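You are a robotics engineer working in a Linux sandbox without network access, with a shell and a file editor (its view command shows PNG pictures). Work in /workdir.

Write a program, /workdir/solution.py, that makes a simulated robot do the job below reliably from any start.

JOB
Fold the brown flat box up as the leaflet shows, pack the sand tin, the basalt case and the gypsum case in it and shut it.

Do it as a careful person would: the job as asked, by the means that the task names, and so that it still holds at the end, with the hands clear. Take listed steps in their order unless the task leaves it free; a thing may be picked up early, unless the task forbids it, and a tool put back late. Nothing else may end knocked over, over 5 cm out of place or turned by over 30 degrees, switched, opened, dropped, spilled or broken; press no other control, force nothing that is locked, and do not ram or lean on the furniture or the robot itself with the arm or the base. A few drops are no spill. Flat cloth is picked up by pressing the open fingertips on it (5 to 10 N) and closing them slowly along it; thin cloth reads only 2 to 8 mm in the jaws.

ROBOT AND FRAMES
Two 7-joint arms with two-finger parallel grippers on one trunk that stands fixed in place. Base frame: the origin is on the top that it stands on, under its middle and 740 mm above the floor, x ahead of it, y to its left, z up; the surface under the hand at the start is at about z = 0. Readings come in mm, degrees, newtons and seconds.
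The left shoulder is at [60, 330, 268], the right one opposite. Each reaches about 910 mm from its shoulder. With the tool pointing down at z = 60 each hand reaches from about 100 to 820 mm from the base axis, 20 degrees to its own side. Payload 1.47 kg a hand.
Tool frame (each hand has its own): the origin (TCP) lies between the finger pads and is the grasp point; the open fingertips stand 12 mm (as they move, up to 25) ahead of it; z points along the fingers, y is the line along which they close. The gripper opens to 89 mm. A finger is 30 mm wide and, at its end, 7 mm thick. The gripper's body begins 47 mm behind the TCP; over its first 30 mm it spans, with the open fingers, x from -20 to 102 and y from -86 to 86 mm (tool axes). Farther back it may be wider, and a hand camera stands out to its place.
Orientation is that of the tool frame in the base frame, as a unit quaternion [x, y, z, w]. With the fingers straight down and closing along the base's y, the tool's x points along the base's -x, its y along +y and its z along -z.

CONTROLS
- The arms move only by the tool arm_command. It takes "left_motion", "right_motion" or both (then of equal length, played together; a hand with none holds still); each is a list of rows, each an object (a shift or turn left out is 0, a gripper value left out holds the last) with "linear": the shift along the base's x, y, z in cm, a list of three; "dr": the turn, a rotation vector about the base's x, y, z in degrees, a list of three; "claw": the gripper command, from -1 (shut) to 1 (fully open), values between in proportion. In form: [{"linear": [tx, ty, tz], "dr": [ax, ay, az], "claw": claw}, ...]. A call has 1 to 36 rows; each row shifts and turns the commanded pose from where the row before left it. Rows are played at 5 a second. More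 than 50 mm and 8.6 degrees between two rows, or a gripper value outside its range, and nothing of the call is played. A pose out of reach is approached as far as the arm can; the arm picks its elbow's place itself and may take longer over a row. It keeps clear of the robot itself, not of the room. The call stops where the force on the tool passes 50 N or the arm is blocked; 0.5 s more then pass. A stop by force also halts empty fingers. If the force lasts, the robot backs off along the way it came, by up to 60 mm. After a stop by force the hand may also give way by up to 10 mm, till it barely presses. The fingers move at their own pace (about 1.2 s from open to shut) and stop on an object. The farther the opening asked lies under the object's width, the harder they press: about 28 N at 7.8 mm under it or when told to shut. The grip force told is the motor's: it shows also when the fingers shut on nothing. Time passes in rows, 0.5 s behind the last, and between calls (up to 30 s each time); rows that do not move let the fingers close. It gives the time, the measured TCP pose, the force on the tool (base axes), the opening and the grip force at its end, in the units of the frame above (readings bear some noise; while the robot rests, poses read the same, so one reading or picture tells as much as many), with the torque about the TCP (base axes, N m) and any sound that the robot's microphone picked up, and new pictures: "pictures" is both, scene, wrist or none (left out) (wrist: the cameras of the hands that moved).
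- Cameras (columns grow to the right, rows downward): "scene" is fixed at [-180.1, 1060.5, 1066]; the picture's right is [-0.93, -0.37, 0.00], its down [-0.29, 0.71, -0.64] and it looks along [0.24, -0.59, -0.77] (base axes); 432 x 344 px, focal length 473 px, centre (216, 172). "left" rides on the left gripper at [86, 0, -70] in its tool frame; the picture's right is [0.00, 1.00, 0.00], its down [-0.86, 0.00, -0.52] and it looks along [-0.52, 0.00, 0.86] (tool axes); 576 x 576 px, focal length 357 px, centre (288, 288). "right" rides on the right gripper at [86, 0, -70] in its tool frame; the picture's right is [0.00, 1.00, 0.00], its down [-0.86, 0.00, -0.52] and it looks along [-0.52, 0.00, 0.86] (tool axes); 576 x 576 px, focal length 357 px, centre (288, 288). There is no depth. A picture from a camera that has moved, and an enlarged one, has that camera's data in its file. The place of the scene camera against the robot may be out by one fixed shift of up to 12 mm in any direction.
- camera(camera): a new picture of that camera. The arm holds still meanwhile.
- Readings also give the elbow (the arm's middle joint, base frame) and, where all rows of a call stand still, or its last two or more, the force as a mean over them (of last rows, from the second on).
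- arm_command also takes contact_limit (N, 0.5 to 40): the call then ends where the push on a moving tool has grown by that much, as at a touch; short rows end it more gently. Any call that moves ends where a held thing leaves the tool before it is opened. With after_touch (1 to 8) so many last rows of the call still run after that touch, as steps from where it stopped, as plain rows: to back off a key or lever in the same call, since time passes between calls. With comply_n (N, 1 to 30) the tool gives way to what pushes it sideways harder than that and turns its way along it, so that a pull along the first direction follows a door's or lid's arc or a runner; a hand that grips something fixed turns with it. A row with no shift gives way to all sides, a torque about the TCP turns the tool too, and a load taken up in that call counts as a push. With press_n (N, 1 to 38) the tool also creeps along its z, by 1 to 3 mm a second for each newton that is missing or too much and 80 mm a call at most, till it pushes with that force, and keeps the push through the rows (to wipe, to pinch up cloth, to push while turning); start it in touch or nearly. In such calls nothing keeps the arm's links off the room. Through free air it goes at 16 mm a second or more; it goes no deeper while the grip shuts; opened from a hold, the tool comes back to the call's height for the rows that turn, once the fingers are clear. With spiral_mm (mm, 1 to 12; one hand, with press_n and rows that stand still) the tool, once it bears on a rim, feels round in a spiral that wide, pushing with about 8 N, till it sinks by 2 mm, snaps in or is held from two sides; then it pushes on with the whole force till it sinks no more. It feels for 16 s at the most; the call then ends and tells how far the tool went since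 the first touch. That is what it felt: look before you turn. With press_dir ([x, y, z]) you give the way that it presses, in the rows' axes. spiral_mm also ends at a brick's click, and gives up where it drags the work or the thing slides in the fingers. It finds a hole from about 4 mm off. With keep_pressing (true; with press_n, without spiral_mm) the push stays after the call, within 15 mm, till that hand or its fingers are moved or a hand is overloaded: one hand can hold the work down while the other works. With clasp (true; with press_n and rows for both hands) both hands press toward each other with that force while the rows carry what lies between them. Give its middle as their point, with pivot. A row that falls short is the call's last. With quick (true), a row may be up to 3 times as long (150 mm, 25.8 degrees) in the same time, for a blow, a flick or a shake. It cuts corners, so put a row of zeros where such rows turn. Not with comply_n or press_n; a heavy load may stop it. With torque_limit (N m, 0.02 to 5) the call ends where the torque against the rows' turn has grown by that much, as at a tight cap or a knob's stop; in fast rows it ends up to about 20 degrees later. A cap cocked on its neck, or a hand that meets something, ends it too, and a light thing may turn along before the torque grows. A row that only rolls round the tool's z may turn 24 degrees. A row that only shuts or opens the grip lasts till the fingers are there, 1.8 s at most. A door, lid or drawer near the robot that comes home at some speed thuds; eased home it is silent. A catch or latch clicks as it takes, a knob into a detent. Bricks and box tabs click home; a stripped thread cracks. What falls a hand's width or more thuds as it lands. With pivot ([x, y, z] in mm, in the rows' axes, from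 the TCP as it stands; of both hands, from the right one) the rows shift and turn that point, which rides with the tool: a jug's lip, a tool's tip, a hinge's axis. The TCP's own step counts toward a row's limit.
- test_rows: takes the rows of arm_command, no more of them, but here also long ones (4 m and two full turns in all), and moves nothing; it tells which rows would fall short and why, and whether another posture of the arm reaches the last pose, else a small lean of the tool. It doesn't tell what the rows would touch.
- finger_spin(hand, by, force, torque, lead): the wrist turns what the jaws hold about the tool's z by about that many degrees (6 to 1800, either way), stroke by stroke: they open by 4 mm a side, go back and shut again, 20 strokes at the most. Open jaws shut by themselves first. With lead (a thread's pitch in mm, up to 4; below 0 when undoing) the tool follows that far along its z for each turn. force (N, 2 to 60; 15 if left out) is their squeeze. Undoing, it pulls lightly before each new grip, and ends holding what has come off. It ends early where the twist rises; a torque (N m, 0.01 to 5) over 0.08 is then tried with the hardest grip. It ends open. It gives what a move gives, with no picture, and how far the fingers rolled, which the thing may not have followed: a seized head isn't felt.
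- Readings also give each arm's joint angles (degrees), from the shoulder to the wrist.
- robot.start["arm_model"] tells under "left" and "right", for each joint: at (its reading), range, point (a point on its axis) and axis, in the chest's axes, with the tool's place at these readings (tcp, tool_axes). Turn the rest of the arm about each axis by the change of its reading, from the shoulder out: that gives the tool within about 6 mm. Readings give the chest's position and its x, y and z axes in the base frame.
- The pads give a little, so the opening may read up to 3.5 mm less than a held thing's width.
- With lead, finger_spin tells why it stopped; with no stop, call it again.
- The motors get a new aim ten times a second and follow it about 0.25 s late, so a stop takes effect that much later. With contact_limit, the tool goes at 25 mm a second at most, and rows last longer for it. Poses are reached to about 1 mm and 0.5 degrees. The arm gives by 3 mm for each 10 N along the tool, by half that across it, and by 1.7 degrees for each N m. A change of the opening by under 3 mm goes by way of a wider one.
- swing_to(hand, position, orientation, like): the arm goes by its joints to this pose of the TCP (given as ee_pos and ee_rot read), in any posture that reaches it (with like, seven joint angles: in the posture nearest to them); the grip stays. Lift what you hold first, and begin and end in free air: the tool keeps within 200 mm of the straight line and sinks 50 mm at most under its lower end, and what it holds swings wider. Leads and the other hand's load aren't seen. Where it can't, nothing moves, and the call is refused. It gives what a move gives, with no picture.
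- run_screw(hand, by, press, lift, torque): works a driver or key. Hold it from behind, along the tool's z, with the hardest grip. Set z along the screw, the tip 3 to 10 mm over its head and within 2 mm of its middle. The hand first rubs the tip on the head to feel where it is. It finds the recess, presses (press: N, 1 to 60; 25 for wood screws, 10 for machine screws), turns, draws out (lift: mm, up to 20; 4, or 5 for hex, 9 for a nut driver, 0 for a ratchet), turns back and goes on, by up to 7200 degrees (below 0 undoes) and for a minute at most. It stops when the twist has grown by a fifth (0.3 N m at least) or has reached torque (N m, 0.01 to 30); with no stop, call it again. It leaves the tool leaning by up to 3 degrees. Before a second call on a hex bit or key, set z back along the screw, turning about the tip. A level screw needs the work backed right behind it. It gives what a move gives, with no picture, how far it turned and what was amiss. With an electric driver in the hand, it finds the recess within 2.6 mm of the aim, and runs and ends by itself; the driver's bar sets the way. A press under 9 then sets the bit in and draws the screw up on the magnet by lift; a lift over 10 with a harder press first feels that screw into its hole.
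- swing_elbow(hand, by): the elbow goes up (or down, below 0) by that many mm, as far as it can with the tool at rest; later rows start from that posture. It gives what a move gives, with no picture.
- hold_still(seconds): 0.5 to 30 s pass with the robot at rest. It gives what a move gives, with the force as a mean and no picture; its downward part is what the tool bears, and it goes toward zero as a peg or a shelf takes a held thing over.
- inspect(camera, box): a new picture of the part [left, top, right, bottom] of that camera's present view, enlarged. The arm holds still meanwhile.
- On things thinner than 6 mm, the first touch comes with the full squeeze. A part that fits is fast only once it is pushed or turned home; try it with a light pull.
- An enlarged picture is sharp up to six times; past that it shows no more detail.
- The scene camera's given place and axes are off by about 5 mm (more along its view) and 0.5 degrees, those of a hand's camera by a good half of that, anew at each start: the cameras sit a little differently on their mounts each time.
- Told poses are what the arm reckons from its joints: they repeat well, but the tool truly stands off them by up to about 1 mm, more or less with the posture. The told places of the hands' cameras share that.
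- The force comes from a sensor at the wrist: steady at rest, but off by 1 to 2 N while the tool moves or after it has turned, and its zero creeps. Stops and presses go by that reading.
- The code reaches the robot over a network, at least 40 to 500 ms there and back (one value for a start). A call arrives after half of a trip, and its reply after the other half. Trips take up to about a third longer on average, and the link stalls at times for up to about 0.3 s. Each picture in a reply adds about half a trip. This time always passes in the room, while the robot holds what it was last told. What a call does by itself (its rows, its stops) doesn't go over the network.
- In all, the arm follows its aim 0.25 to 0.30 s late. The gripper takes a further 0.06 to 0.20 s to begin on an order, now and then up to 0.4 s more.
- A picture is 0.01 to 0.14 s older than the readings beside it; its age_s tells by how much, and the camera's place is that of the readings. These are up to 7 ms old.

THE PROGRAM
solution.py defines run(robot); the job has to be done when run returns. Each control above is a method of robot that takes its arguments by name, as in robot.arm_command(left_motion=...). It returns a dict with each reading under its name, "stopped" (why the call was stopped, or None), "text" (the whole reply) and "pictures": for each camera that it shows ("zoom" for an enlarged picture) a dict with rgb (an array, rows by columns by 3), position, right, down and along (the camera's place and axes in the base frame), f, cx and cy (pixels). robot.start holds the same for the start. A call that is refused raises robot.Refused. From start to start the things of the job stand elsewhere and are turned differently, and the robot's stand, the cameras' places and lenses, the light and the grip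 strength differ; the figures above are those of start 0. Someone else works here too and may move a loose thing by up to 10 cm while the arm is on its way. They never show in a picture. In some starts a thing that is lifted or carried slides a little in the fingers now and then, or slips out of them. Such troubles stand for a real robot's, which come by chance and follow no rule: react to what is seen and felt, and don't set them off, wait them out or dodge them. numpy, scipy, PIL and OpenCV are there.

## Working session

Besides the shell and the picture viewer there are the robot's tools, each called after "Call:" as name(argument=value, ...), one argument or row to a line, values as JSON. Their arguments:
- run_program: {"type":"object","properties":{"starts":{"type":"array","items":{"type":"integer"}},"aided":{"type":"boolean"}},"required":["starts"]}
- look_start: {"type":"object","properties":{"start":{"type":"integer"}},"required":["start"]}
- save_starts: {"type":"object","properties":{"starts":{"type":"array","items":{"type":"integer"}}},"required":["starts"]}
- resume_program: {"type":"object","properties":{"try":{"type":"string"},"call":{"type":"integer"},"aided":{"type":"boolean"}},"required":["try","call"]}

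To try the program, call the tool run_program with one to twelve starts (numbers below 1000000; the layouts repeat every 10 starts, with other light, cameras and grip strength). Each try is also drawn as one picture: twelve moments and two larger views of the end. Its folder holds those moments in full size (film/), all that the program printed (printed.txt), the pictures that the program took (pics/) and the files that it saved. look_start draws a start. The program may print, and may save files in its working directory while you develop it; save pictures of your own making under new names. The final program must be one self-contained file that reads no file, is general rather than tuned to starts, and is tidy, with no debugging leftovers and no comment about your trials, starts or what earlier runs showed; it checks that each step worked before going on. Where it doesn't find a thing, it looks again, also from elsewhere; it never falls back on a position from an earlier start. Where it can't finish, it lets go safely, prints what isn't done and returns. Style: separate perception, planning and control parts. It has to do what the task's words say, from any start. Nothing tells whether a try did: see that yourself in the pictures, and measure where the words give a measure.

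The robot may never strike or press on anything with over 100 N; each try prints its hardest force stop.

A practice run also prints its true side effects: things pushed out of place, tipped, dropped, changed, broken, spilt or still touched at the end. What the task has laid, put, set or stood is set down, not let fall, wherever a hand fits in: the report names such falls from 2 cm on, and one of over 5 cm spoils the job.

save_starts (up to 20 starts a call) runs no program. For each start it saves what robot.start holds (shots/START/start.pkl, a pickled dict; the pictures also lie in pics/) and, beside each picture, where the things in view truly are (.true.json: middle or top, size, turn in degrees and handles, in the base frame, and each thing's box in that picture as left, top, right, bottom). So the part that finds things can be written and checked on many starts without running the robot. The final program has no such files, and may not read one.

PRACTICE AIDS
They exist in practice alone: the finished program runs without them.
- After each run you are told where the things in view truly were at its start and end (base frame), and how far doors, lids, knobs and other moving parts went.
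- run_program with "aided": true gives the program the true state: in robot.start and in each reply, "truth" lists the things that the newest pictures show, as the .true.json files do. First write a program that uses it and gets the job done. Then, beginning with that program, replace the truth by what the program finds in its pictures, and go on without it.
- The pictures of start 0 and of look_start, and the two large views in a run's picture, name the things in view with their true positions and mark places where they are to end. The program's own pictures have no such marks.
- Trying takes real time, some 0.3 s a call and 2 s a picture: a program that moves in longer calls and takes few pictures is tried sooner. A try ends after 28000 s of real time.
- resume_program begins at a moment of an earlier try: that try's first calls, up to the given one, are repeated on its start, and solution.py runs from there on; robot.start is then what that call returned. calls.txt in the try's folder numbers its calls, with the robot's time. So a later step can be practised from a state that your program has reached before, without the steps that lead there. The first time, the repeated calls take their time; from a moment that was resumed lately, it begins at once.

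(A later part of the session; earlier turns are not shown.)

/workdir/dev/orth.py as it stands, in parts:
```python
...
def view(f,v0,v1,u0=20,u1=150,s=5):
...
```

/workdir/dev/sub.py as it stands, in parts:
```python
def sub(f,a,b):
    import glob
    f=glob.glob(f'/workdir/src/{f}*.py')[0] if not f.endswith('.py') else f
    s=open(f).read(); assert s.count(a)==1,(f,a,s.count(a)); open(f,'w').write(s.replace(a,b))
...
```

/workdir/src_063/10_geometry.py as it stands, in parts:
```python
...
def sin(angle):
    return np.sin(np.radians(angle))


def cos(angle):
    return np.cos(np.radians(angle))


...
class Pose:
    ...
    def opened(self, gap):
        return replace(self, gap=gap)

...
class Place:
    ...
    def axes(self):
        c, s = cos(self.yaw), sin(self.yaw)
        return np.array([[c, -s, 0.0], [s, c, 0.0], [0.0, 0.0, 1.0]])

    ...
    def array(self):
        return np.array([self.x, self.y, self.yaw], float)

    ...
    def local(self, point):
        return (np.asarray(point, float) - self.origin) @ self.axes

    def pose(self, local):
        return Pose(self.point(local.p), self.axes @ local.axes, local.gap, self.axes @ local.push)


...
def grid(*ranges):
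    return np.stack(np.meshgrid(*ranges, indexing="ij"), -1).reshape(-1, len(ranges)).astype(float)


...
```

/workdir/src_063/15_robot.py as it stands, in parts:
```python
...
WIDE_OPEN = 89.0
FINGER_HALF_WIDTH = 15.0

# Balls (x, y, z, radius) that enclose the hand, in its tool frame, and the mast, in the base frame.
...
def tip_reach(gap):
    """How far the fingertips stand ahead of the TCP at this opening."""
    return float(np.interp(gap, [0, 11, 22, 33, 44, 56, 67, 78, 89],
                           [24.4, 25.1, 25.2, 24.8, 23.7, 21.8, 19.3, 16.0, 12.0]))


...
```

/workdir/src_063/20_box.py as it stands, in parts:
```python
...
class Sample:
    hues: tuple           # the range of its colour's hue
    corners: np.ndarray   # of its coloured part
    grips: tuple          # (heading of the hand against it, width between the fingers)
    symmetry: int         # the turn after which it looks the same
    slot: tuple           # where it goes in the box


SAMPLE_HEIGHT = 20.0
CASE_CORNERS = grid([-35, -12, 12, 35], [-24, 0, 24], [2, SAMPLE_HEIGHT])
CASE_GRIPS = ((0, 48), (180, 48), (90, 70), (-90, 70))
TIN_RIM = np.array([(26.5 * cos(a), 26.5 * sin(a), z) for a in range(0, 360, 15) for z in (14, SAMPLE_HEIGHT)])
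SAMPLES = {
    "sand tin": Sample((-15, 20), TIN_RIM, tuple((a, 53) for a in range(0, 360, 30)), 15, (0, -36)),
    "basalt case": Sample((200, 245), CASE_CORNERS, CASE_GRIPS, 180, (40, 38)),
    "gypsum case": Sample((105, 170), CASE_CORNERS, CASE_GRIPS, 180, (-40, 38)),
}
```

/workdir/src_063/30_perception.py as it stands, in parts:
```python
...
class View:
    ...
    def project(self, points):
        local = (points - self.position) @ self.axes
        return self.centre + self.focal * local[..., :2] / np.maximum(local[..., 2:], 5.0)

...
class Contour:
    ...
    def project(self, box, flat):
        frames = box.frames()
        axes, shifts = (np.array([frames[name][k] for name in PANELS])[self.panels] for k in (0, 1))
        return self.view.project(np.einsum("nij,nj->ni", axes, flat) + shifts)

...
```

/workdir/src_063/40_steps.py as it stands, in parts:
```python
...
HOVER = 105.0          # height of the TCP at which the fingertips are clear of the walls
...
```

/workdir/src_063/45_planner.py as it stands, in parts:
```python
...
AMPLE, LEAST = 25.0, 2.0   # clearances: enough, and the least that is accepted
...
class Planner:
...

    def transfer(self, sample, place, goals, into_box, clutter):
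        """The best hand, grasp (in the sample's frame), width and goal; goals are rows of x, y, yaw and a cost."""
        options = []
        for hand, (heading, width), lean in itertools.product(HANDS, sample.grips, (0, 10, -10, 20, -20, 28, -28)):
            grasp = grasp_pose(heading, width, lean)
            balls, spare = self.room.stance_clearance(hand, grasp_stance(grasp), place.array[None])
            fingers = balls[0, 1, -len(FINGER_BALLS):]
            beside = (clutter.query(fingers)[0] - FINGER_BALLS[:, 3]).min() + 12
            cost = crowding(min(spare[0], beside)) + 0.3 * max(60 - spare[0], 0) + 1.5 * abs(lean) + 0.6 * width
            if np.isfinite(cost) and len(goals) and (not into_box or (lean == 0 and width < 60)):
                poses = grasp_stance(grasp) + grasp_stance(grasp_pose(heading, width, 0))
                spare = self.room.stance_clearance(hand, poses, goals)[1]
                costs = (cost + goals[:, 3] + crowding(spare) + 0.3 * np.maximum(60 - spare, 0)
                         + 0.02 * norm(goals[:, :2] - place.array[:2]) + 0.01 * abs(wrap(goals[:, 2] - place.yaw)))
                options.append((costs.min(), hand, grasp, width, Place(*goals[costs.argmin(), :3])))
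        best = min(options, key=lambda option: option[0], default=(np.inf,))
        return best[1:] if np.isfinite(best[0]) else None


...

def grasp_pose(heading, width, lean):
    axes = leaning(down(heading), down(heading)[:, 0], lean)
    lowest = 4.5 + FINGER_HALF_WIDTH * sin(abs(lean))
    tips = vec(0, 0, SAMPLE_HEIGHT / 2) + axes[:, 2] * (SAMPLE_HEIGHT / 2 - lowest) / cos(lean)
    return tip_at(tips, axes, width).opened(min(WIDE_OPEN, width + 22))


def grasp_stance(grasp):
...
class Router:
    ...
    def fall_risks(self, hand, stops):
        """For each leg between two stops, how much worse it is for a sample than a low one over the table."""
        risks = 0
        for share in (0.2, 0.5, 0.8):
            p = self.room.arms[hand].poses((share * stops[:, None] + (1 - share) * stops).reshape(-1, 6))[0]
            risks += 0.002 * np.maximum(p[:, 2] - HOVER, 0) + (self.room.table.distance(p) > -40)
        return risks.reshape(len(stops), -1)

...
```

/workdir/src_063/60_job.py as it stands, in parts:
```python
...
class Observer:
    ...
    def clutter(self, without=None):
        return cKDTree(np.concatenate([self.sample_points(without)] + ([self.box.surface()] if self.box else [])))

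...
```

```bash
cd /workdir && cat dev/trace.py dev/rep.py dev/sub.py && grep -n "def find_sample" -B3 -A62 src/30_perception.py
```

```text
# ---- development trace (not part of the final program)
import json as _json, time as _time, traceback as _tb
_log = open('log.txt', 'a'); _det = open('detail.txt', 'a'); _J = {}; _T = {}; _N = [0]
def print(*a):
    t = _J['job'].rig.reading.get('t', 0) if 'job' in _J else 0
    for f in (_log, _det): f.write(f'[{t:.0f} #{_N[0]}] ' + ' '.join(map(str, a)) + '\n'); f.flush()
def _r(x, n=1): return str(np.round(np.asarray(x, float), n).tolist() if n else np.rint(x).astype(int).tolist()).replace(' ', '')
def _s(n): return ''.join(w[0] for w in n.split()).upper()
def _tname(n): return 'brown flat box ' + {'flap': 'lid flap'}.get(n, n.replace('wing', 'lid wing'))
class _Robot:
    def __init__(s, r): s._r = r; s.start = r.start; s.Refused = r.Refused
    def __getattr__(s, k):
        def call(**kw):
            _N[0] += 1
            try: r = getattr(s._r, k)(**kw)
            except s.Refused as e: print('  REFUSED', k, str(e)[:150]); raise
            for t in r.get('truth') or []: _T[t['name']] = t
            notes = [l for l in r['text'].split('\n') if not l.startswith(('t:', 'left_', 'right_', 'chest ', 'stops so far', 'left joints allow', 'right joints allow', 'hardest press'))]
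            if notes and k not in ('camera', 'inspect'): print('  NOTE', k, ' / '.join(notes)[:230])
            if k == 'swing_to': _det.write(f"   {r['t']:.0f} #{_N[0]} swing {kw['hand'][0]} {_r(kw['position'],0)} q{_r(r[kw['hand']+'_joint angles'],0)}\n")
            if k == 'arm_command':
                w = _J.get('work'); rig = _J['job'].rig; pl = w.place if w else Place(0, 0, 0)
                _det.write(f"   {r['t']:.0f} #{_N[0]} " + ' | '.join(f"{h[0]} {_r(pl.local(np.add(r[h+'_ee_pos'], Rotation.from_quat(r[h+'_ee_rot']).apply([0,0,tip_reach(r[h+'_finger_gap'])]))))} F{_r(np.array(r[h+'_force'])@pl.axes,0)} g{r[h+'_finger_gap']} q{_r(r[h+'_joint angles'],0)}" for h in HANDS if h + '_motion' in kw) + '\n')
            return r
        return call
def _true_place():
    b = _T['brown flat box']; P = []; Q = []; ys = [b['yaw']]
    for n, off in (('left side', 90), ('right side', -90), ('front wall', 180), ('back wall', 0)):
        t = _T.get('brown flat box ' + n)
        if t: ys.append(b['yaw'] + wrap(bearing(np.array(t['axis'])) - off - b['yaw']))
    return np.array([*b['centre'][:2], np.mean([y for y in ys if abs(y - b['yaw']) < 1.2])])
def _report(o, tag):
    b = o.box; out = f"{tag} {_r(b.place.array, 0)} agree {_J.get('agree', 0):.2f}"
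    if 'brown flat box' in _T:
        e = b.place.array - _true_place(); e[2] = wrap(e[2]); out += f' err {_r(e)}'
    shown = _J.setdefault('shown', {})
    for n, a in b.angles.items():
        t = _T.get(_tname(n), {}).get('now', a); old = shown.get(n, (0, 0))
        if abs(a - old[0]) > 2 or abs(t - old[1]) > 2: out += f' {_s(n)}={a:.0f}' + (f'({t:.0f})' if _T else ''); shown[n] = (a, t)
    for n, p in o.samples.items():
        if n in _T and norm(p.array[:2] - _T[n]['centre'][:2]) > 4: out += f" {n[:4]} {_r(p.array,0)} true {_T[n]['centre']}"
    print(out)
    so = lambda s: s and (s.normals.tolist(), s.offsets.tolist())
    with open('state.jsonl', 'a') as f:
        f.write(_json.dumps(dict(call=_N[0], mounts={h: m.tolist() for h, m in o.mounts.items()}, solids=[so(s) for s in o.room.solids], table=so(o.room.table), place=b.place.array.tolist(), angles={k: float(v) for k, v in b.angles.items()},
            samples={n: p.array.tolist() for n, p in o.samples.items()}, model=_J['model'], truth={n: _T[_tname(n)]['now'] for n in b.angles if _tname(n) in _T}, true_place=_true_place().tolist() if 'brown flat box' in _T else None)) + '\n')
def _wrap(cls, name, before=None, after=None):
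    f = getattr(cls, name)
    def g(self, *a, **k):
        if before: before(self, *a, **k)
        r = f(self, *a, **k)
        if after: after(self, r, *a)
        return r
    setattr(cls, name, g)
_agreement = agreement
def agreement(*a):
    _J['agree'] = _agreement(*a); return _J['agree']
_wrap(Observer, 'survey', after=lambda o, r: (_report(o, 'SURVEY'), print(' leaflet', [(_r(s.normals[0], 2), _r(s.offsets, 0)) for s in o.room.solids[1:]], 'table', _r(o.room.table.offsets, 0), {n[:3]: _r(p.array, 0) for n, p in o.samples.items()})))
_wrap(Observer, 'look', after=lambda o, r, *a: _report(o, 'look'))
_wrap(Observer, 'confirm_box', after=lambda o, r, *a: _J['agree'] < .85 and print(f"  confirm {_J['agree']:.2f}"))
_wrap(Handwork, '__init__', after=lambda w, r, *a: _J.update(work=w))
_wrap(Rig, 'travel', before=lambda *a, **k: _J.pop('work', None))
_wrap(Folding, 'perform', before=lambda w: print('FOLD', w.step.name, w.hand[0], _r(w.worker.poses[1].p[:2], 0), 'h', _r(bearing(w.worker.poses[1].axes[:, 0]), 0), 'helper', _r(w.helper.poses[1].p[:2], 0), 'h', _r(bearing(w.helper.poses[1].axes[:, 0]), 0)))
_wrap(Folding, 'lift_edge', after=lambda w, r, peg, *a: print('  felt', _r([(r.hinge - peg.hinge) @ peg.out, r.hinge[2]])))
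for _n in ('drag', 'carry'): _wrap(Handwork, _n, before=lambda w, p, route, _n=_n: print(_n.upper(), w.hand[0], _r(p.p[:2], 0), '->', _r(route[-1], 0)))
for _n in ('pick_up', 'set_down'): _wrap(Handwork, _n, before=lambda w, p, width, *a, _n=_n: print(_n.upper(), w.hand[0], _r(w.place.array, 0), width, 'lean', _r(np.degrees(np.arccos(min(1, -p.axes[2, 2]))), 0)))
_STATE = None
def run(robot):
    robot = _Robot(robot)
    if _STATE:
        _N[0] = _STATE['at']
        robot.start = {**robot.hold_still(seconds=0.5), 'arm_model': _STATE['model']}
    _J['model'] = robot.start['arm_model']
    job = _J['job'] = Job(robot)
    if _STATE:
        so = lambda s: s and Solid(*map(np.array, s)); o = job.seen
        job.room.solids, job.room.table = [so(s) for s in _STATE['solids']], so(_STATE['table'])
        o.mounts = {h: np.array(m) for h, m in _STATE['mounts'].items()}; o.box = Box(Place(*_STATE['place']), _STATE['angles'])
        o.samples = {n: Place(*p) for n, p in _STATE['samples'].items()}; job.planner = Planner(job.room, o.box.place.yaw)
    try:
        _main(job)
    except Exception:
        print('CRASH', _tb.format_exc()[-900:])
    print('END', job.undone(), 'cpu', round(_time.process_time()))
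def _main(job): job.work()
"""compact report of runs: rep.py 052 [-v start]"""
import sys,glob,re
for d in sorted(glob.glob(f'/workdir/runs/{sys.argv[1]}*'),key=lambda d:d[-1]):
    L=open(d+'/log.txt').read().split('\n'); out=d.split('/')[-1]+': '; errs=[]; ag=[]; felt=[]
    for l in L:
        m=re.match(r'\[(\d+) #(\d+)\] +(.*)',l)
        if not m:
            out+=l[-100:]; continue
        t,c,x=m.groups()
        if x.startswith(('look','SURVEY')):
            a=float(re.search(r'agree (\S+)',x)[1]); ag.append(a); e=re.search(r'err (\S+)',x)
            if e: errs.append(eval(e[1]))
            for n,p,q in re.findall(r'(\w+)=(-?\d+)\((-?\d+)\)',x):
                if abs(int(p)-int(q))>5 and not (n=='BW' and int(q)==0): out+=f'<{n}={p}({q})#{c}> '
        elif x.startswith('FOLD'): out+=''.join(w[0] for w in x.split(' [')[0].split()[1:-1] if w not in('the','and','it','its','with','in'))+' '
        elif x.startswith(('DRAG','CARRY','PICK')): out+=x[0]+' '
        elif x.startswith('felt'): felt.append(eval(x[5:]))
        elif 'click' in x: out+='click'*x.count('click')+' '
        elif x.startswith(('SET_','leaflet')) or 'as much as was asked' in x or 'a pose is out of reach' in x: pass
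        else: out+=f'\n    [{t} #{c}] '+re.sub(r'out of reach, approached as far as the arm can: row \d+|NOTE arm_command| \(1 is at the shoulder\)|; the commanded pose.*| \(the readings are from after the stop\)','',x)[:130]+' | '
    import numpy as np
    print(out,'\n    agree',min(ag,default=0),'err',errs and np.abs(errs).max(0),'felt',felt and (np.min(felt,0),np.max(felt,0)).__repr__().replace('array','').replace(' ',''))
def sub(f,a,b):
    import glob
    f=glob.glob(f'/workdir/src/{f}*.py')[0] if not f.endswith('.py') else f
    s=open(f).read(); assert s.count(a)==1,(f,a,s.count(a)); open(f,'w').write(s.replace(a,b))
def between(f,a,b,new):
    import glob
    f=glob.glob(f'/workdir/src/{f}*.py')[0] if not f.endswith('.py') else f
    s=open(f).read(); i=s.index(a); j=s.index(b,i) if b else len(s); open(f,'w').write(s[:i]+new+s[j:])
289-            yield float(np.sqrt(np.mean(fit.fun ** 2))) + scale + 2 * (not labelled), Place(*fit.x)
290-
291-
292:def find_sample(views, sample, table, level=0.0, worst=5.0):
293-    sightings = [(badness, place) for view in views for badness, place in sample_sightings(view, sample, level)
294-                 if badness < worst and table.distance(place.origin) < 20]
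295-    return min(sightings, key=lambda sighting: sighting[0])[1] if sightings else None
296-
297-
298-# ------------------------------------------------------- the surroundings
299-
300-@dataclass(frozen=True, eq=False)
301-class Solid:
302-    """A convex body given by the outward normals and offsets of its faces."""
303-    normals: np.ndarray
304-    offsets: np.ndarray
305-
306-    def distance(self, points):
307-        return (points @ self.normals.T - self.offsets).max(-1)
308-
309-
310-def raised_points(views):
311-    """Points above the table, triangulated from features that two views share."""
312-    sift, features, points = cv2.SIFT_create(nfeatures=900), [], [np.zeros((0, 3))]
313-    for view in views:
314-        grey = np.clip(view.rgb.mean(2) * 200, 0, 255).astype(np.uint8)
315-        spots, looks = sift.detectAndCompute(grey, view.clear.astype(np.uint8))
316-        if len(spots) > 10:
317-            features.append((view.position, view.rays(np.array([spot.pt for spot in spots])), looks))
318-    for (from_a, rays_a, looks_a), (from_b, rays_b, looks_b) in itertools.combinations(features, 2):
319-        unlike = distances(looks_a, looks_b)
320-        nearest = np.partition(unlike, 1, axis=1)
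321-        good = nearest[:, 0] < 0.75 * nearest[:, 1]
322-        a, b = rays_a[good], rays_b[unlike.argmin(1)[good]]
323-        overlap, base = (a * b).sum(1), from_b - from_a
324-        parallax = np.maximum(1 - overlap ** 2, 1e-9)
325-        on_a = from_a + a * ((a @ base - overlap * (b @ base)) / parallax)[:, None]
326-        on_b = from_b + b * ((overlap * (a @ base) - b @ base) / parallax)[:, None]
327-        points.append(((on_a + on_b) / 2)[(norm(on_a - on_b) < 2.5) & (parallax > 0.015)])
328-    points = np.concatenate(points)
329-    return points[(points[:, 2] > 26) & (points[:, 2] < LEAFLET_SIZE[2]) & (norm(points[:, :2]) < 950)]
330-
331-
332-def find_leaflet(views):
333-    """The wedge that the standing leaflet takes up, or None."""
334-    points = raised_points(views)
335-    if len(points) < 25:
336-        return None
337-    a, b, c = points[np.random.default_rng(0).integers(len(points), size=(3, 400))]
338-    normals = np.cross(b - a, c - a)
339-    normals /= np.maximum(norm(normals), 1e-9)[:, None]
340-    near = abs(points @ normals.T - (a * normals).sum(1)) < 4
341-    face = points[near[:, np.argmax(near.sum(0) * (abs(abs(normals[:, 2]) - 0.45) < 0.3))]]
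342-    if len(face) < 20:
343-        return None
344-    middle = face.mean(0)
345-    normal = np.linalg.svd(face - middle, full_matrices=False)[2][2]
346-    normal *= np.sign(normal[2])
347-    front = normal * [1, 1, 0] / norm(normal[:2])
348-    along = np.cross(UP, front)
349-    width, depth, height = LEAFLET_SIZE
350-    spread = np.sort(face @ along)
351-    first = spread[np.argmax(np.searchsorted(spread, spread + width) - np.arange(len(spread)))]
352-    first, last = np.percentile(spread[(spread >= first) & (spread <= first + width)], [0.5, 99.5])
353-    foot = middle @ normal / norm(normal[:2])
354-    return Solid(np.array([normal, -front, along, -along, UP]), np.array(
```

```bash
cd /workdir && grep -n -B12 -A5 "passed its limit" runs/061_start165/detail.txt | cut -c1-210 | head -40; grep -l "passed its limit" runs/0[56]*/log.txt; grep -h -B3 "NOTE.*passed its limit" runs/05[2-9]*/log.txt | cut -c1-170 | head -50
```

```text
417-   1047 #457 swing r [203,-38,380] q[63,-28,1,118,0,90,132]
418-   1049 #458 l [239.1,219.7,367.9] F[1,0,0] g88.9 q[28,-50,2,131,2,99,112] | r [203.3,-38.8,367.5] F[-1,0,-1] g88.9 q[63,-29,1,119,0,90,131]
419-[1049 #460] look [240,226,172] agree 0.98
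420-   1053 #461 l [239.0,219.6,355.3] F[1,0,0] g0.0 q[28,-50,2,131,2,99,112] | r [203.3,-38.9,355.4] F[-1,0,-1] g0.0 q[63,-29,1,119,0,90,131]
421-   1055 #462 swing r [223,-166,105] q[44,-41,2,173,2,47,142]
422-   1060 #463 swing l [255,52,105] q[57,-13,-2,153,0,40,-133]
423-   1061 #464 l [254.7,52.5,80.7] F[0,1,1] g0.0 q[57,-13,-2,153,-1,40,-132] | r [223.5,-165.5,80.7] F[-1,0,-1] g0.0 q[43,-41,1,173,3,47,141]
424-[1061 #466] FOLD raise the lid's flap r [-40,390] h 90 helper [-40,170] h 0
425-   1064 #467 l [-39.6,169.9,6.1] F[0,0,1] g0.0 q[57,1,-2,156,-1,24,-132]
426-   1068 #468 l [-39.8,169.9,2.3] F[0,2,30] g0.0 q[56,1,-1,157,0,21,-134]
427-   1070 #469 r [-40.3,389.5,9.9] F[1,0,0] g0.0 q[43,-22,2,177,4,24,140]
428-   1071 #470 r [-40.2,389.5,2.5] F[1,1,0] g0.0 q[44,-19,2,177,5,21,140]
429:[1071 #471]   NOTE arm_command stopped in row 3 (right hand): the force on the tool passed its limit at 50 N (the readings are from after the stop); the commanded pose is now the measured one
430-   1072 #471 r [-40.7,389.6,0.2] F[1,0,0] g0.0 q[43,-18,2,177,5,20,140]
431:[1072 #471] Setback: stopped in row 3 (right hand): the force on the tool passed its limit at 50 N (the readings are from after the stop); the commanded pose is now the measured one
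432-   1074 #473 r [-40.7,389.6,0.2] F[1,0,0] g0.0 q[43,-18,2,177,5,20,140]
433-   1077 #474 r [-40.8,389.9,105.4] F[1,1,-1] g0.0 q[42,-46,2,171,3,54,141]
434-   1078 #475 l [-40.1,170.0,2.9] F[0,0,3] g0.0 q[56,1,-1,157,1,21,-134]
435-   1081 #476 l [-39.9,169.4,104.6] F[0,0,0] g0.0 q[56,-18,-1,153,0,43,-133]
436-   1087 #477 swing l [239,220,380] q[28,-50,2,131,1,99,111]
runs/050_start1/log.txt
runs/050_start11/log.txt
runs/050_start13/log.txt
runs/050_start3/log.txt
runs/052_start125/log.txt
runs/052_start126/log.txt
runs/055_start138/log.txt
runs/057_start142/log.txt
runs/061_start165/log.txt
[68 #50]  leaflet ('[-0.86,0.07,0.5]', '[-280,525,422,44,270]') table [795,60,400,790] {'san': '[197,149,0]', 'bas': '[345,206,100]', 'gyp': '[327,106,52]'}
[107 #54] PICK_UP l [196,151,0] 53 lean 0
[119 #61] SET_DOWN l [550,250,0] 53 lean 0
[119 #62]   NOTE arm_command stopped in row 4 (left hand): the force on the tool passed its limit at 50 N (the readings are from after the stop); the commanded pose is no
--
[216 #117] Setback: the fingers have no proper hold on the sample
[230 #127] look [162,-127,172] agree 1.00 err [-1.3,0.9,-0.3]
[253 #131] PICK_UP l [332,301,98] 48 lean 0
[260 #136]   NOTE arm_command stopped in row 10 (left hand): the force on the tool passed its limit at 64 N (the readings are from after the stop); the commanded pose is 
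--
[263 #138]   NOTE arm_command stopped in row 2 (left hand): the force on the tool changed by as much as was asked; the commanded pose now lies on the row's line, as far a
[277 #147] look [162,-127,172] agree 1.00 err [-1.1,0.8,-0.3]
[341 #188] PICK_UP l [326,106,52] 48 lean 0
[348 #193]   NOTE arm_command stopped in row 9 (left hand): the force on the tool passed its limit at 50 N (the readings are from after the stop); the commanded pose is n
--
[80 #51]  leaflet ('[-0.86,-0.02,0.51]', '[-314,566,318,115,270]') table [630,65,395,800] {'san': '[124,69,0]', 'bas': '[247,238,124]', 'gyp': '[256,54,83]'}
[125 #58] PICK_UP r [124,72,3] 53 lean 0
[142 #65] SET_DOWN r [0,200,180] 53 lean 0
[150 #70]   NOTE arm_command stopped in row 24 (left hand): the force on the tool passed its limit at 50 N (the readings are from after the stop); the commanded pose is n
[158 #70] Setback: stopped in row 24 (left hand): the force on the tool passed its limit at 50 N (the readings are from after the stop); the commanded pose is now the mea
[165 #76]   NOTE arm_command stopped in row 4 (left hand): the force on the tool passed its limit at 50 N (the readings are from after the stop); the commanded pose is no
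[167 #76] Setback: stopped in row 4 (left hand): the force on the tool passed its limit at 50 N (the readings are from after the stop); the commanded pose is now the meas
[174 #82]   NOTE arm_command stopped in row 4 (left hand): the force on the tool passed its limit at 50 N (the readings are from after the stop); the commanded pose is no
[175 #82] Setback: stopped in row 4 (left hand): the force on the tool passed its limit at 50 N (the readings are from after the stop); the commanded pose is now the meas
[182 #88]   NOTE arm_command stopped in row 4 (left hand): the force on the tool passed its limit at 50 N (the readings are from after the stop); the commanded pose is no
--
[951 #435] FOLD fold the right front ear in l [126,-106] h 0 helper [50,60] h -135
[986 #449] look [254,-1,171] agree 0.96 err [0.4,1.0,-0.1] RFE=89(87)
[999 #455] FOLD fold the right back ear in r [126,107] h 180 helper [0,-60] h 0
[1015 #462]   NOTE arm_command stopped in row 12 (left hand): the force on the tool passed its limit at 50 N (the readings are from after the stop); the commanded pose is
--
[1468 #631]   felt [1.8,-0.3]
[1494 #643] look [175,152,187] agree 0.99 RW=64
[1507 #649] FOLD raise the lid's flap r [-40,390] h 90 helper [-40,170] h 0
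[1518 #654]   NOTE arm_command stopped in row 3 (right hand): the force on the tool passed its limit at 50 N (the readings are from after the stop); the commanded pose is
```

```bash
cd /workdir && sed -n 235,296p src/30_perception.py; grep -h -A4 "left the tool\|slipped out" runs/05[2-9]*/log.txt runs/06*/log.txt | cut -c1-150 | head -90
```

```text
    if middle is None:
        raise Setback("no card is seen")
    centre, boxes = folded(SURFACE, angles).mean(0), []
    for yaw in range(0, 360, 60):
        place = Place(*(middle - Place(0, 0, yaw).point(centre))[:2], yaw)
        for reach, slant in ((100, 28), (20, 6)):
            place = search_place(views, angles, places_around(place, reach, slant))
        boxes.append(Box(place, angles))
    boxes = sorted(boxes, key=lambda box: likeness(views, box))[-3:]
    return max((fit_box(views, box) for box in boxes), key=lambda box: agreement(views, box))


def track_box(views, box, outcomes):
    """The box at or near its last place, with its angles as they are or as in one of the outcomes."""
    best = 0, box
    for reach, slant in ((0, 0), (50, 8), (150, 36)):
        place = search_place(views, box.angles, places_around(box.place, reach, slant)) if reach else box.place
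        found = search_angles(views, fit_box(views, Box(place, box.angles)), [{}] + outcomes)
        found = fit_box(views, found, loose_creases(found.angles))
        best = max(best, (agreement(views, found), found), key=lambda scored: scored[0])
        if best[0] > 0.9:
            break
    return best[1]


# ------------------------------------------------------------ the samples

def coloured_patches(view, hues):
    """Outlines of patches of these hues, and whether each has a white label; glare may pale the colour."""
    tinted = ((view.hue - hues[0]) % 360 < hues[1] - hues[0]) & (view.value > 0.1) & view.clear
    for saturation in (0.22, 0.13, 0.08):
        coloured = cv2.dilate((tinted & (view.saturation > saturation)).astype(np.uint8), np.ones((3, 3)))
        for outline in cv2.findContours(coloured, cv2.RETR_EXTERNAL, cv2.CHAIN_APPROX_SIMPLE)[0]:
            hull = cv2.convexHull(outline)
            if cv2.contourArea(hull) > 250:
                inside = cv2.fillConvexPoly(np.zeros(view.shape, np.uint8), hull, 1) > 0
                yield hull[:, 0], np.mean((view.saturation[inside] < 0.2) & (view.value[inside] > 0.4)) > 0.08


def sample_sightings(view, sample, level):
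    """Places of the things of this sample's colour and shape, each with how badly it fits."""
    ways = np.stack([cos(np.arange(0, 360, 10)), sin(np.arange(0, 360, 10))])
    for hull, labelled in coloured_patches(view, sample.hues):
        extent = (hull @ ways).max(0) - 1
        middle = view.on_level((hull.min(0) + hull.max(0)) / 2, level + 15)
        scale = norm(middle - view.position) / view.focal

        def misses(values):
            corners = Place(*values).point(sample.corners) + level * UP
            return ((view.project(corners) @ ways).max(0) - extent) * scale

        if scale < 3 and 800 < cv2.contourArea(hull) * scale ** 2 < 15000:
            fit = min((least_squares(misses, [*middle[:2], yaw], max_nfev=15) for yaw in range(1, sample.symmetry, 60)),
                      key=lambda result: result.cost)
            yield float(np.sqrt(np.mean(fit.fun ** 2))) + scale + 2 * (not labelled), Place(*fit.x)


def find_sample(views, sample, table, level=0.0, worst=5.0):
    sightings = [(badness, place) for view in views for badness, place in sample_sightings(view, sample, level)
                 if badness < worst and table.distance(place.origin) < 20]
    return min(sightings, key=lambda sighting: sighting[0])[1] if sightings else None

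[1082 #487]   NOTE arm_command stopped in row 3 (left hand): the held thing left the tool; the commanded pose is now the measured one
[1084 #487] Setback: stopped in row 3 (left hand): the held thing left the tool; the commanded pose is now the measured one
[1084 #489]   NOTE arm_command stopped in row 18 (left hand): the force on the tool changed by as much as was asked; the commanded pose now lies on th
[1102 #498] look [205,-102,-8] agree 0.97 err [-1.2,-0.0,-0.3] LW=65(61)
[1112 #504] PICK_UP l [282,585,38] 48 lean 0
[1126 #511]   REFUSED swing_to it found no way there; nothing moved
--
[120 #62]   NOTE arm_command stopped in row 6 (left hand): the held thing left the tool; the commanded pose is now the measured one
[123 #62] Setback: stopped in row 6 (left hand): the held thing left the tool; the commanded pose is now the measured one
[124 #64]   NOTE arm_command stopped in row 6 (left hand): the force on the tool changed by as much as was asked; the commanded pose now lies on the r
[138 #73] look [159,-157,183] agree 1.00 err [-0.6,1.5,-0.2]
[180 #110]   NOTE arm_command right hand out of reach, approached as far as the arm can: row 33 (row 33: the arm would meet the other arm; short by 22
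[207 #110] Setback: a pose is out of reach
--
[1443 #494]   NOTE swing_to stopped (right hand): the held thing left the tool; the commanded pose is now the measured one
[1444 #494] Setback: stopped (right hand): the held thing left the tool; the commanded pose is now the measured one
[1461 #504] look [255,98,179] agree 0.98 err [0.9,-0.6,-0.0]
[1470 #508] PICK_UP r [206,-647,105] 48 lean 0
[1488 #517] SET_DOWN r [214,61,179] 48 lean 0
[1488 #518]   NOTE arm_command stopped in row 19 (right hand): the force on the tool changed by as much as was asked; the commanded pose now lies on t
--
[141 #71]   NOTE arm_command stopped in row 6 (right hand): the held thing left the tool; the commanded pose is now the measured one
[143 #71] Setback: stopped in row 6 (right hand): the held thing left the tool; the commanded pose is now the measured one
[165 #85] look [247,-167,181] agree 1.00 err [0.7,0.4,-0.1]
[243 #133] PICK_UP r [18,200,-2] 53 lean 0
[249 #136] Setback: the fingers have no proper hold on the sample
[271 #150] look [247,-166,181] agree 1.00 err [0.9,0.6,-0.1]
--
[479 #248]   NOTE swing_to stopped (right hand): the held thing left the tool; the commanded pose is now the measured one
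[481 #248] Setback: stopped (right hand): the held thing left the tool; the commanded pose is now the measured one
[497 #260] look [247,-167,181] agree 1.00 err [0.8,0.4,-0.1]
[528 #266] PICK_UP r [183,239,94] 48 lean 0
[549 #275] SET_DOWN r [400,-625,45] 48 lean 0
[549 #276]   NOTE arm_command stopped in row 20 (right hand): the force on the tool changed by as much as was asked; the commanded pose now lies on th
--
[1472 #660]   NOTE swing_to stopped (left hand): the held thing left the tool; the commanded pose is now the measured one
[1473 #660] Setback: stopped (left hand): the held thing left the tool; the commanded pose is now the measured one
[1484 #670] look [255,100,179] agree 0.97 err [1.1,-0.6,0.0]
[1489 #673] PICK_UP l [481,176,3] 53 lean 0
[1496 #677]   NOTE arm_command stopped in row 6 (left hand): the held thing left the tool; the commanded pose is now the measured one
[1498 #677] Setback: stopped in row 6 (left hand): the held thing left the tool; the commanded pose is now the measured one
[1505 #682] END ['lower the lid with its wings inside', 'shut the lid with its flap inside', 'pack the sand tin', 'pack the basalt case', 'pack the gy
--
[185 #85]   NOTE swing_to stopped (left hand): the held thing left the tool; the commanded pose is now the measured one
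[187 #85] Setback: stopped (left hand): the held thing left the tool; the commanded pose is now the measured one
[199 #95] look [268,304,173] agree 1.00
[278 #140] PICK_UP l [306,574,86] 48 lean 0
[288 #146] SET_DOWN l [300,625,90] 48 lean 0
[288 #147]   NOTE arm_command stopped in row 20 (left hand): the force on the tool changed by as much as was asked; the commanded pose now lies on the
--
[159 #70]   NOTE arm_command stopped in row 6 (left hand): the held thing left the tool; the commanded pose is now the measured one
[161 #70] Setback: stopped in row 6 (left hand): the held thing left the tool; the commanded pose is now the measured one
[184 #83] look [98,167,4] agree 0.99
[216 #90] PICK_UP l [23,-116,0] 53 lean 10
[233 #97] SET_DOWN l [250,600,45] 53 lean 10
[256 #107] look [98,167,4] agree 0.99
--
[1312 #507]   NOTE arm_command stopped in row 6 (left hand): the held thing left the tool; the commanded pose is now the measured one
[1314 #507] Setback: stopped in row 6 (left hand): the held thing left the tool; the commanded pose is now the measured one
[1332 #518] look [219,-124,-7] agree 0.98
[1345 #523] PICK_UP l [249,598,1] 53 lean 0
[1365 #534] SET_DOWN l [215,-160,-7] 53 lean 0
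[1365 #535]   NOTE arm_command stopped in row 19 (left hand): the force on the tool changed by as much as was asked; the commanded pose now lies on th
--
[1404 #553]   NOTE swing_to stopped (left hand): the held thing left the tool; the commanded pose is now the measured one
[1405 #553] Setback: stopped (left hand): the held thing left the tool; the commanded pose is now the measured one
[1423 #564] look [219,-124,-7] agree 0.99
[1435 #569] PICK_UP l [161,588,162] 48 lean 0
[1454 #580] SET_DOWN l [263,-92,173] 48 lean 0
[1454 #581]   NOTE arm_command stopped in row 19 (left hand): the force on the tool changed by as much as was asked; the commanded pose now lies on th
--
[245 #109]   NOTE arm_command stopped in row 6 (right hand): the held thing left the tool; the commanded pose is now the measured one
[247 #109] Setback: stopped in row 6 (right hand): the held thing left the tool; the commanded pose is now the measured one
[265 #121] look [128,-155,176] agree 1.00
[344 #168] PICK_UP r [146,240,39] 70 lean 10
[352 #173]   NOTE swing_to stopped (right hand): the held thing left the tool; the commanded pose is now the measured one
[354 #173] Setback: stopped (right hand): the held thing left the tool; the commanded pose is now the measured one
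[372 #185] look [128,-155,176] agree 1.00
[450 #230] PICK_UP r [143,242,49] 70 lean 20
[469 #238] SET_DOWN r [275,-575,45] 70 lean 20
[484 #246] look [128,-155,176] agree 1.00
--
[1761 #742]   NOTE arm_command stopped in row 6 (left hand): the held thing left the tool; the commanded pose is now the measured one
[1763 #742] Setback: stopped in row 6 (left hand): the held thing left the tool; the commanded pose is now the measured one
[1777 #753] look [181,102,188] agree 0.94
[1786 #757] PICK_UP l [472,228,3] 53 lean 0
[1800 #766] SET_DOWN l [181,102,353] 53 lean 0
[1800 #767]   NOTE arm_command stopped in row 20 (left hand): the force on the tool changed by as much as was asked; the commanded pose now lies on th
--
[145 #68]   NOTE swing_to stopped (left hand): the held thing left the tool; the commanded pose is now the measured one
```

```bash
cd /workdir/dev && python3 - <<'E'
from sub import *
sub('20','''    slot: tuple           # where it goes in the box

''','''    slot: tuple           # where it goes in the box

    def distance(self, points):
        """How far points of its own frame are from it, as seen from above."""
        return (points[:, :2] @ COMPASS - (self.corners[:, :2] @ COMPASS).max(0)).max(1)

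''')
sub('20','''SAMPLE_HEIGHT = 20.0
''','''COMPASS = np.stack([cos(np.arange(0, 360, 10)), sin(np.arange(0, 360, 10))])   # outlines are measured along these
SAMPLE_HEIGHT = 20.0
''')
sub('30','''    ways = np.stack([cos(np.arange(0, 360, 10)), sin(np.arange(0, 360, 10))])
''','')
sub('30','(hull @ ways)','(hull @ COMPASS)')
sub('30','(view.project(corners) @ ways)','(view.project(corners) @ COMPASS)')
sub('15','FINGER_HALF_WIDTH = 15.0\n','FINGER_HALF_WIDTH, FINGER_THICKNESS = 15.0, 9.0\n')
sub('45','''    def transfer(self, sample, place, goals, into_box, clutter):''','''    def transfer(self, sample, place, goals, into_box, clutter, neighbours):''')
sub('45','''            grasp = grasp_pose(heading, width, lean)
            balls, spare''','''            grasp = next((grasp for grasp in (grasp_pose(heading, width, lean, slack) for slack in (22, 10))
                          if finger_room(place.pose(grasp), neighbours) > LEAST), None)
            if grasp is None:
                continue
            balls, spare''')
sub('45','''def grasp_pose(heading, width, lean):''','''def grasp_pose(heading, width, lean, slack=22):''')
sub('45','''opened(min(WIDE_OPEN, width + 22))

''','''opened(min(WIDE_OPEN, width + slack))


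def finger_room(grasp, neighbours):
    """How clear of the other samples the fingertips come down, at their ends and as high as a sample."""
    across = np.outer([1, -1], grasp.gap / 2 + np.array([0, FINGER_THICKNESS])).ravel()
    tips = grid(np.linspace(-1, 1, 5) * FINGER_HALF_WIDTH, across, tip_reach(grasp.gap) - np.array([0, 14]))
    return min((SAMPLES[name].distance(place.local(grasp.p + tips @ grasp.axes.T)).min()
                for name, place in neighbours.items()), default=np.inf)

''')
sub('45','''        """For each leg between two stops, how much worse it is for a sample than a low one over the table."""''',
 '''        """For each leg between two stops, how much worse it is for a sample than a low one over the bare table."""''')
sub('45','''            risks += 0.002 * np.maximum(p[:, 2] - HOVER, 0) + (self.room.table.distance(p) > -40)
''','''            risks += (0.002 * np.maximum(p[:, 2] - HOVER, 0) + (self.room.table.distance(p) > -40)
                      + 0.5 * (self.clutter.query(p * [1, 1, 0])[0] < 40))
''')
E
cat x3.py x4.py x5.py | head -70; grep -n "PICK_UP\|FOLD raise the back" ../runs/061_start16[0-3]/log.txt | cut -c1-140
```

```text
Job.MOST_SETBACKS=26; Job.MOST_TRIES=5; Job.MOST_ACTIONS=75
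_F={'left':None,'done':set()}
_CALLS={'raise_side':(4,15,.35),'fold_ear':(3,7,.3),'roll_front':(10,21,1),'raise_wing':(4,15,.35),'raise_flap':(4,15,.5),'raise_back':(4,15,1),'tuck_wings':(2,5,1),'press_shut':(1,8,1)}
_perform=Folding.perform
def _perf(w):
    rng=_F.setdefault('rng',np.random.default_rng(int(abs(w.place.x*1e4))))
    lo,hi,p=_CALLS.get(w.step.kind,(0,1,0))
    _F['left']=int(rng.integers(lo,hi)) if w.step not in _F['done'] and rng.random()<p else None
    _F['done'].add(w.step); _F['n']=_F['left']
    try: _perform(w)
    finally: _F['left']=None
Folding.perform=_perf
_play=Rig.play
def _pl(r,paths,**k):
    if _F['left'] is not None:
        _F['left']-=1
        if _F['left']<=0:
            _F['left']=None; s=_F['rng'].random(); _play(r,{h:p[:int(len(p)*s)+1] for h,p in paths.items()},**k)
            raise Setback(f"INJ {_F['n']}+{s:.1f}")
    _play(r,paths,**k)
Rig.play=_pl
def _snap(w,tag):
    w.rig.robot.camera(camera='scene')
    b=_T['brown flat box']
    print(tag,_r(w.place.local(np.array(b['centre']))),b.get('yaw'),b.get('tilt'),{_s(n):_T[_tname(n)]['now'] for n in ('back wall','lid','left wing','right wing','left side','right side','left back ear','right back ear')},{_s(n):_r(w.place.local(np.array(_T[_tname(n)]['centre'])),0) for n in ('left side','right side','front wall','back wall')})
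def _tuck(self):
    def both(knots, step, rise=0):
        paths = [[wing_pose(side, stance.detail, *knot).moved(rise * UP) for knot in knots]
                 for side, stance in ((1, self.worker), (-1, self.helper))]
        self.move(*paths[0], helper=paths[1], step=step); _snap(self,_r(knots[-1],0))
    start = self.angles["back wall"], self.angles["lid"]
    both([(*start, 120)], 15)
    both([(*start, 89, 4), (*start, 89, 12)], 3)
    K=[(*angles, 89, 12) for angles in np.linspace(start, (90, max(25, start[1])), 6)]
    both(K[:3], 6); both(K[3:5],6); both(K[5:],6)
    for lid in np.linspace(max(25, start[1]) + 7, 73, 6): both([(90, lid, 89, 12, 5)], 4)
    self.rig.wait(10)
    both([(90, 73, 100, 0, 5)], 3)
    both([(90, 73, 104, 0, 5)], 20, rise=50)
Folding.tuck_wings=_tuck
def _feel(self, peg, radius):
    for step in (0.5,0.5,0.5,0.3,0.8,1.3,1.3,1.3):
        self.move(peg.at(radius, 10, 1), step=10)
        self.move(peg.at(radius, 2.5, 1), step=3)
        try: self.move(peg.at(radius, -1.4, 1), step=step)
        except Setback: self.rig.aim_at_readings([self.hand])
        print('step',step,_r(self.force()),[l for l in self.rig.reading['text'].split('\n') if l.startswith(('hardest','stops so'))])
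    raise Setback('test')
Folding.feel_table=_feel
../runs/061_start160/log.txt:3:[132 #63] PICK_UP l [100,552,1] 53 lean 0
../runs/061_start160/log.txt:7:[187 #81] PICK_UP l [302,535,81] 48 lean 0
../runs/061_start160/log.txt:45:[1054 #411] FOLD raise the back wall and the lid r [0,361] h 90 helper [-60,-93] h 180
../runs/061_start160/log.txt:47:[1142 #438] PICK_UP l [100,601,1] 53 lean 0
../runs/061_start160/log.txt:51:[1177 #458] PICK_UP l [300,625,90] 48 lean 0
../runs/061_start160/log.txt:55:[1212 #479] PICK_UP l [-1,477,41] 70 lean 20
../runs/061_start160/log.txt:59:[1245 #497] PICK_UP l [25,600,45] 48 lean 0
../runs/061_start161/log.txt:3:[139 #69] PICK_UP l [22,-116,4] 53 lean 10
../runs/061_start161/log.txt:10:[295 #125] PICK_UP l [232,-152,60] 48 lean 0
../runs/061_start161/log.txt:14:[348 #150] PICK_UP l [121,-150,87] 70 lean 0
../runs/061_start161/log.txt:47:[1010 #452] FOLD raise the back wall and the lid l [30,361] h 90 helper [60,-93] h 0
../runs/061_start161/log.txt:49:[1101 #482] PICK_UP l [25,650,46] 53 lean 0
../runs/061_start161/log.txt:53:[1150 #507] PICK_UP l [225,625,135] 48 lean 0
../runs/061_start161/log.txt:56:[1192 #532] PICK_UP l [-100,676,90] 48 lean 0
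../runs/061_start162/log.txt:3:[116 #63] PICK_UP l [253,82,5] 53 lean 0
../runs/061_start162/log.txt:6:[169 #84] PICK_UP r [144,137,-19] 48 lean 0
../runs/061_start162/log.txt:9:[218 #106] PICK_UP r [148,240,36] 70 lean 10
../runs/061_start162/log.txt:65:[1294 #577] FOLD raise the back wall and the lid r [-30,361] h 90 helper [-60,-93] h 0
../runs/061_start162/log.txt:67:[1382 #604] PICK_UP l [476,226,0] 53 lean 0
../runs/061_start162/log.txt:71:[1415 #624] PICK_UP r [179,101,4] 53 lean 0
../runs/061_start162/log.txt:74:[1453 #647] PICK_UP r [375,-499,0] 48 lean 0
../runs/061_start162/log.txt:78:[1496 #671] PICK_UP r [275,-574,45] 48 lean 0
../runs/061_start163/log.txt:3:[149 #66] PICK_UP l [187,-122,2] 53 lean 0
../runs/061_start163/log.txt:6:[213 #90] PICK_UP l [39,-104,90] 48 lean 0
../runs/061_start163/log.txt:13:[378 #145] PICK_UP l [182,-224,66] 48 lean 0
../runs/061_start163/log.txt:22:[536 #221] PICK_UP l [182,-226,57] 48 lean 0
../runs/061_start163/log.txt:72:[1546 #630] FOLD raise the back wall and the lid l [30,361] h 90 helper [60,-93] h 0
../runs/061_start163/log.txt:74:[1646 #659] PICK_UP l [-49,598,-2] 53 lean 0
../runs/061_start163/log.txt:79:[1694 #683] PICK_UP l [78,646,45] 48 lean 0
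../runs/061_start163/log.txt:84:[1744 #707] PICK_UP l [195,646,135] 48 lean 0
```

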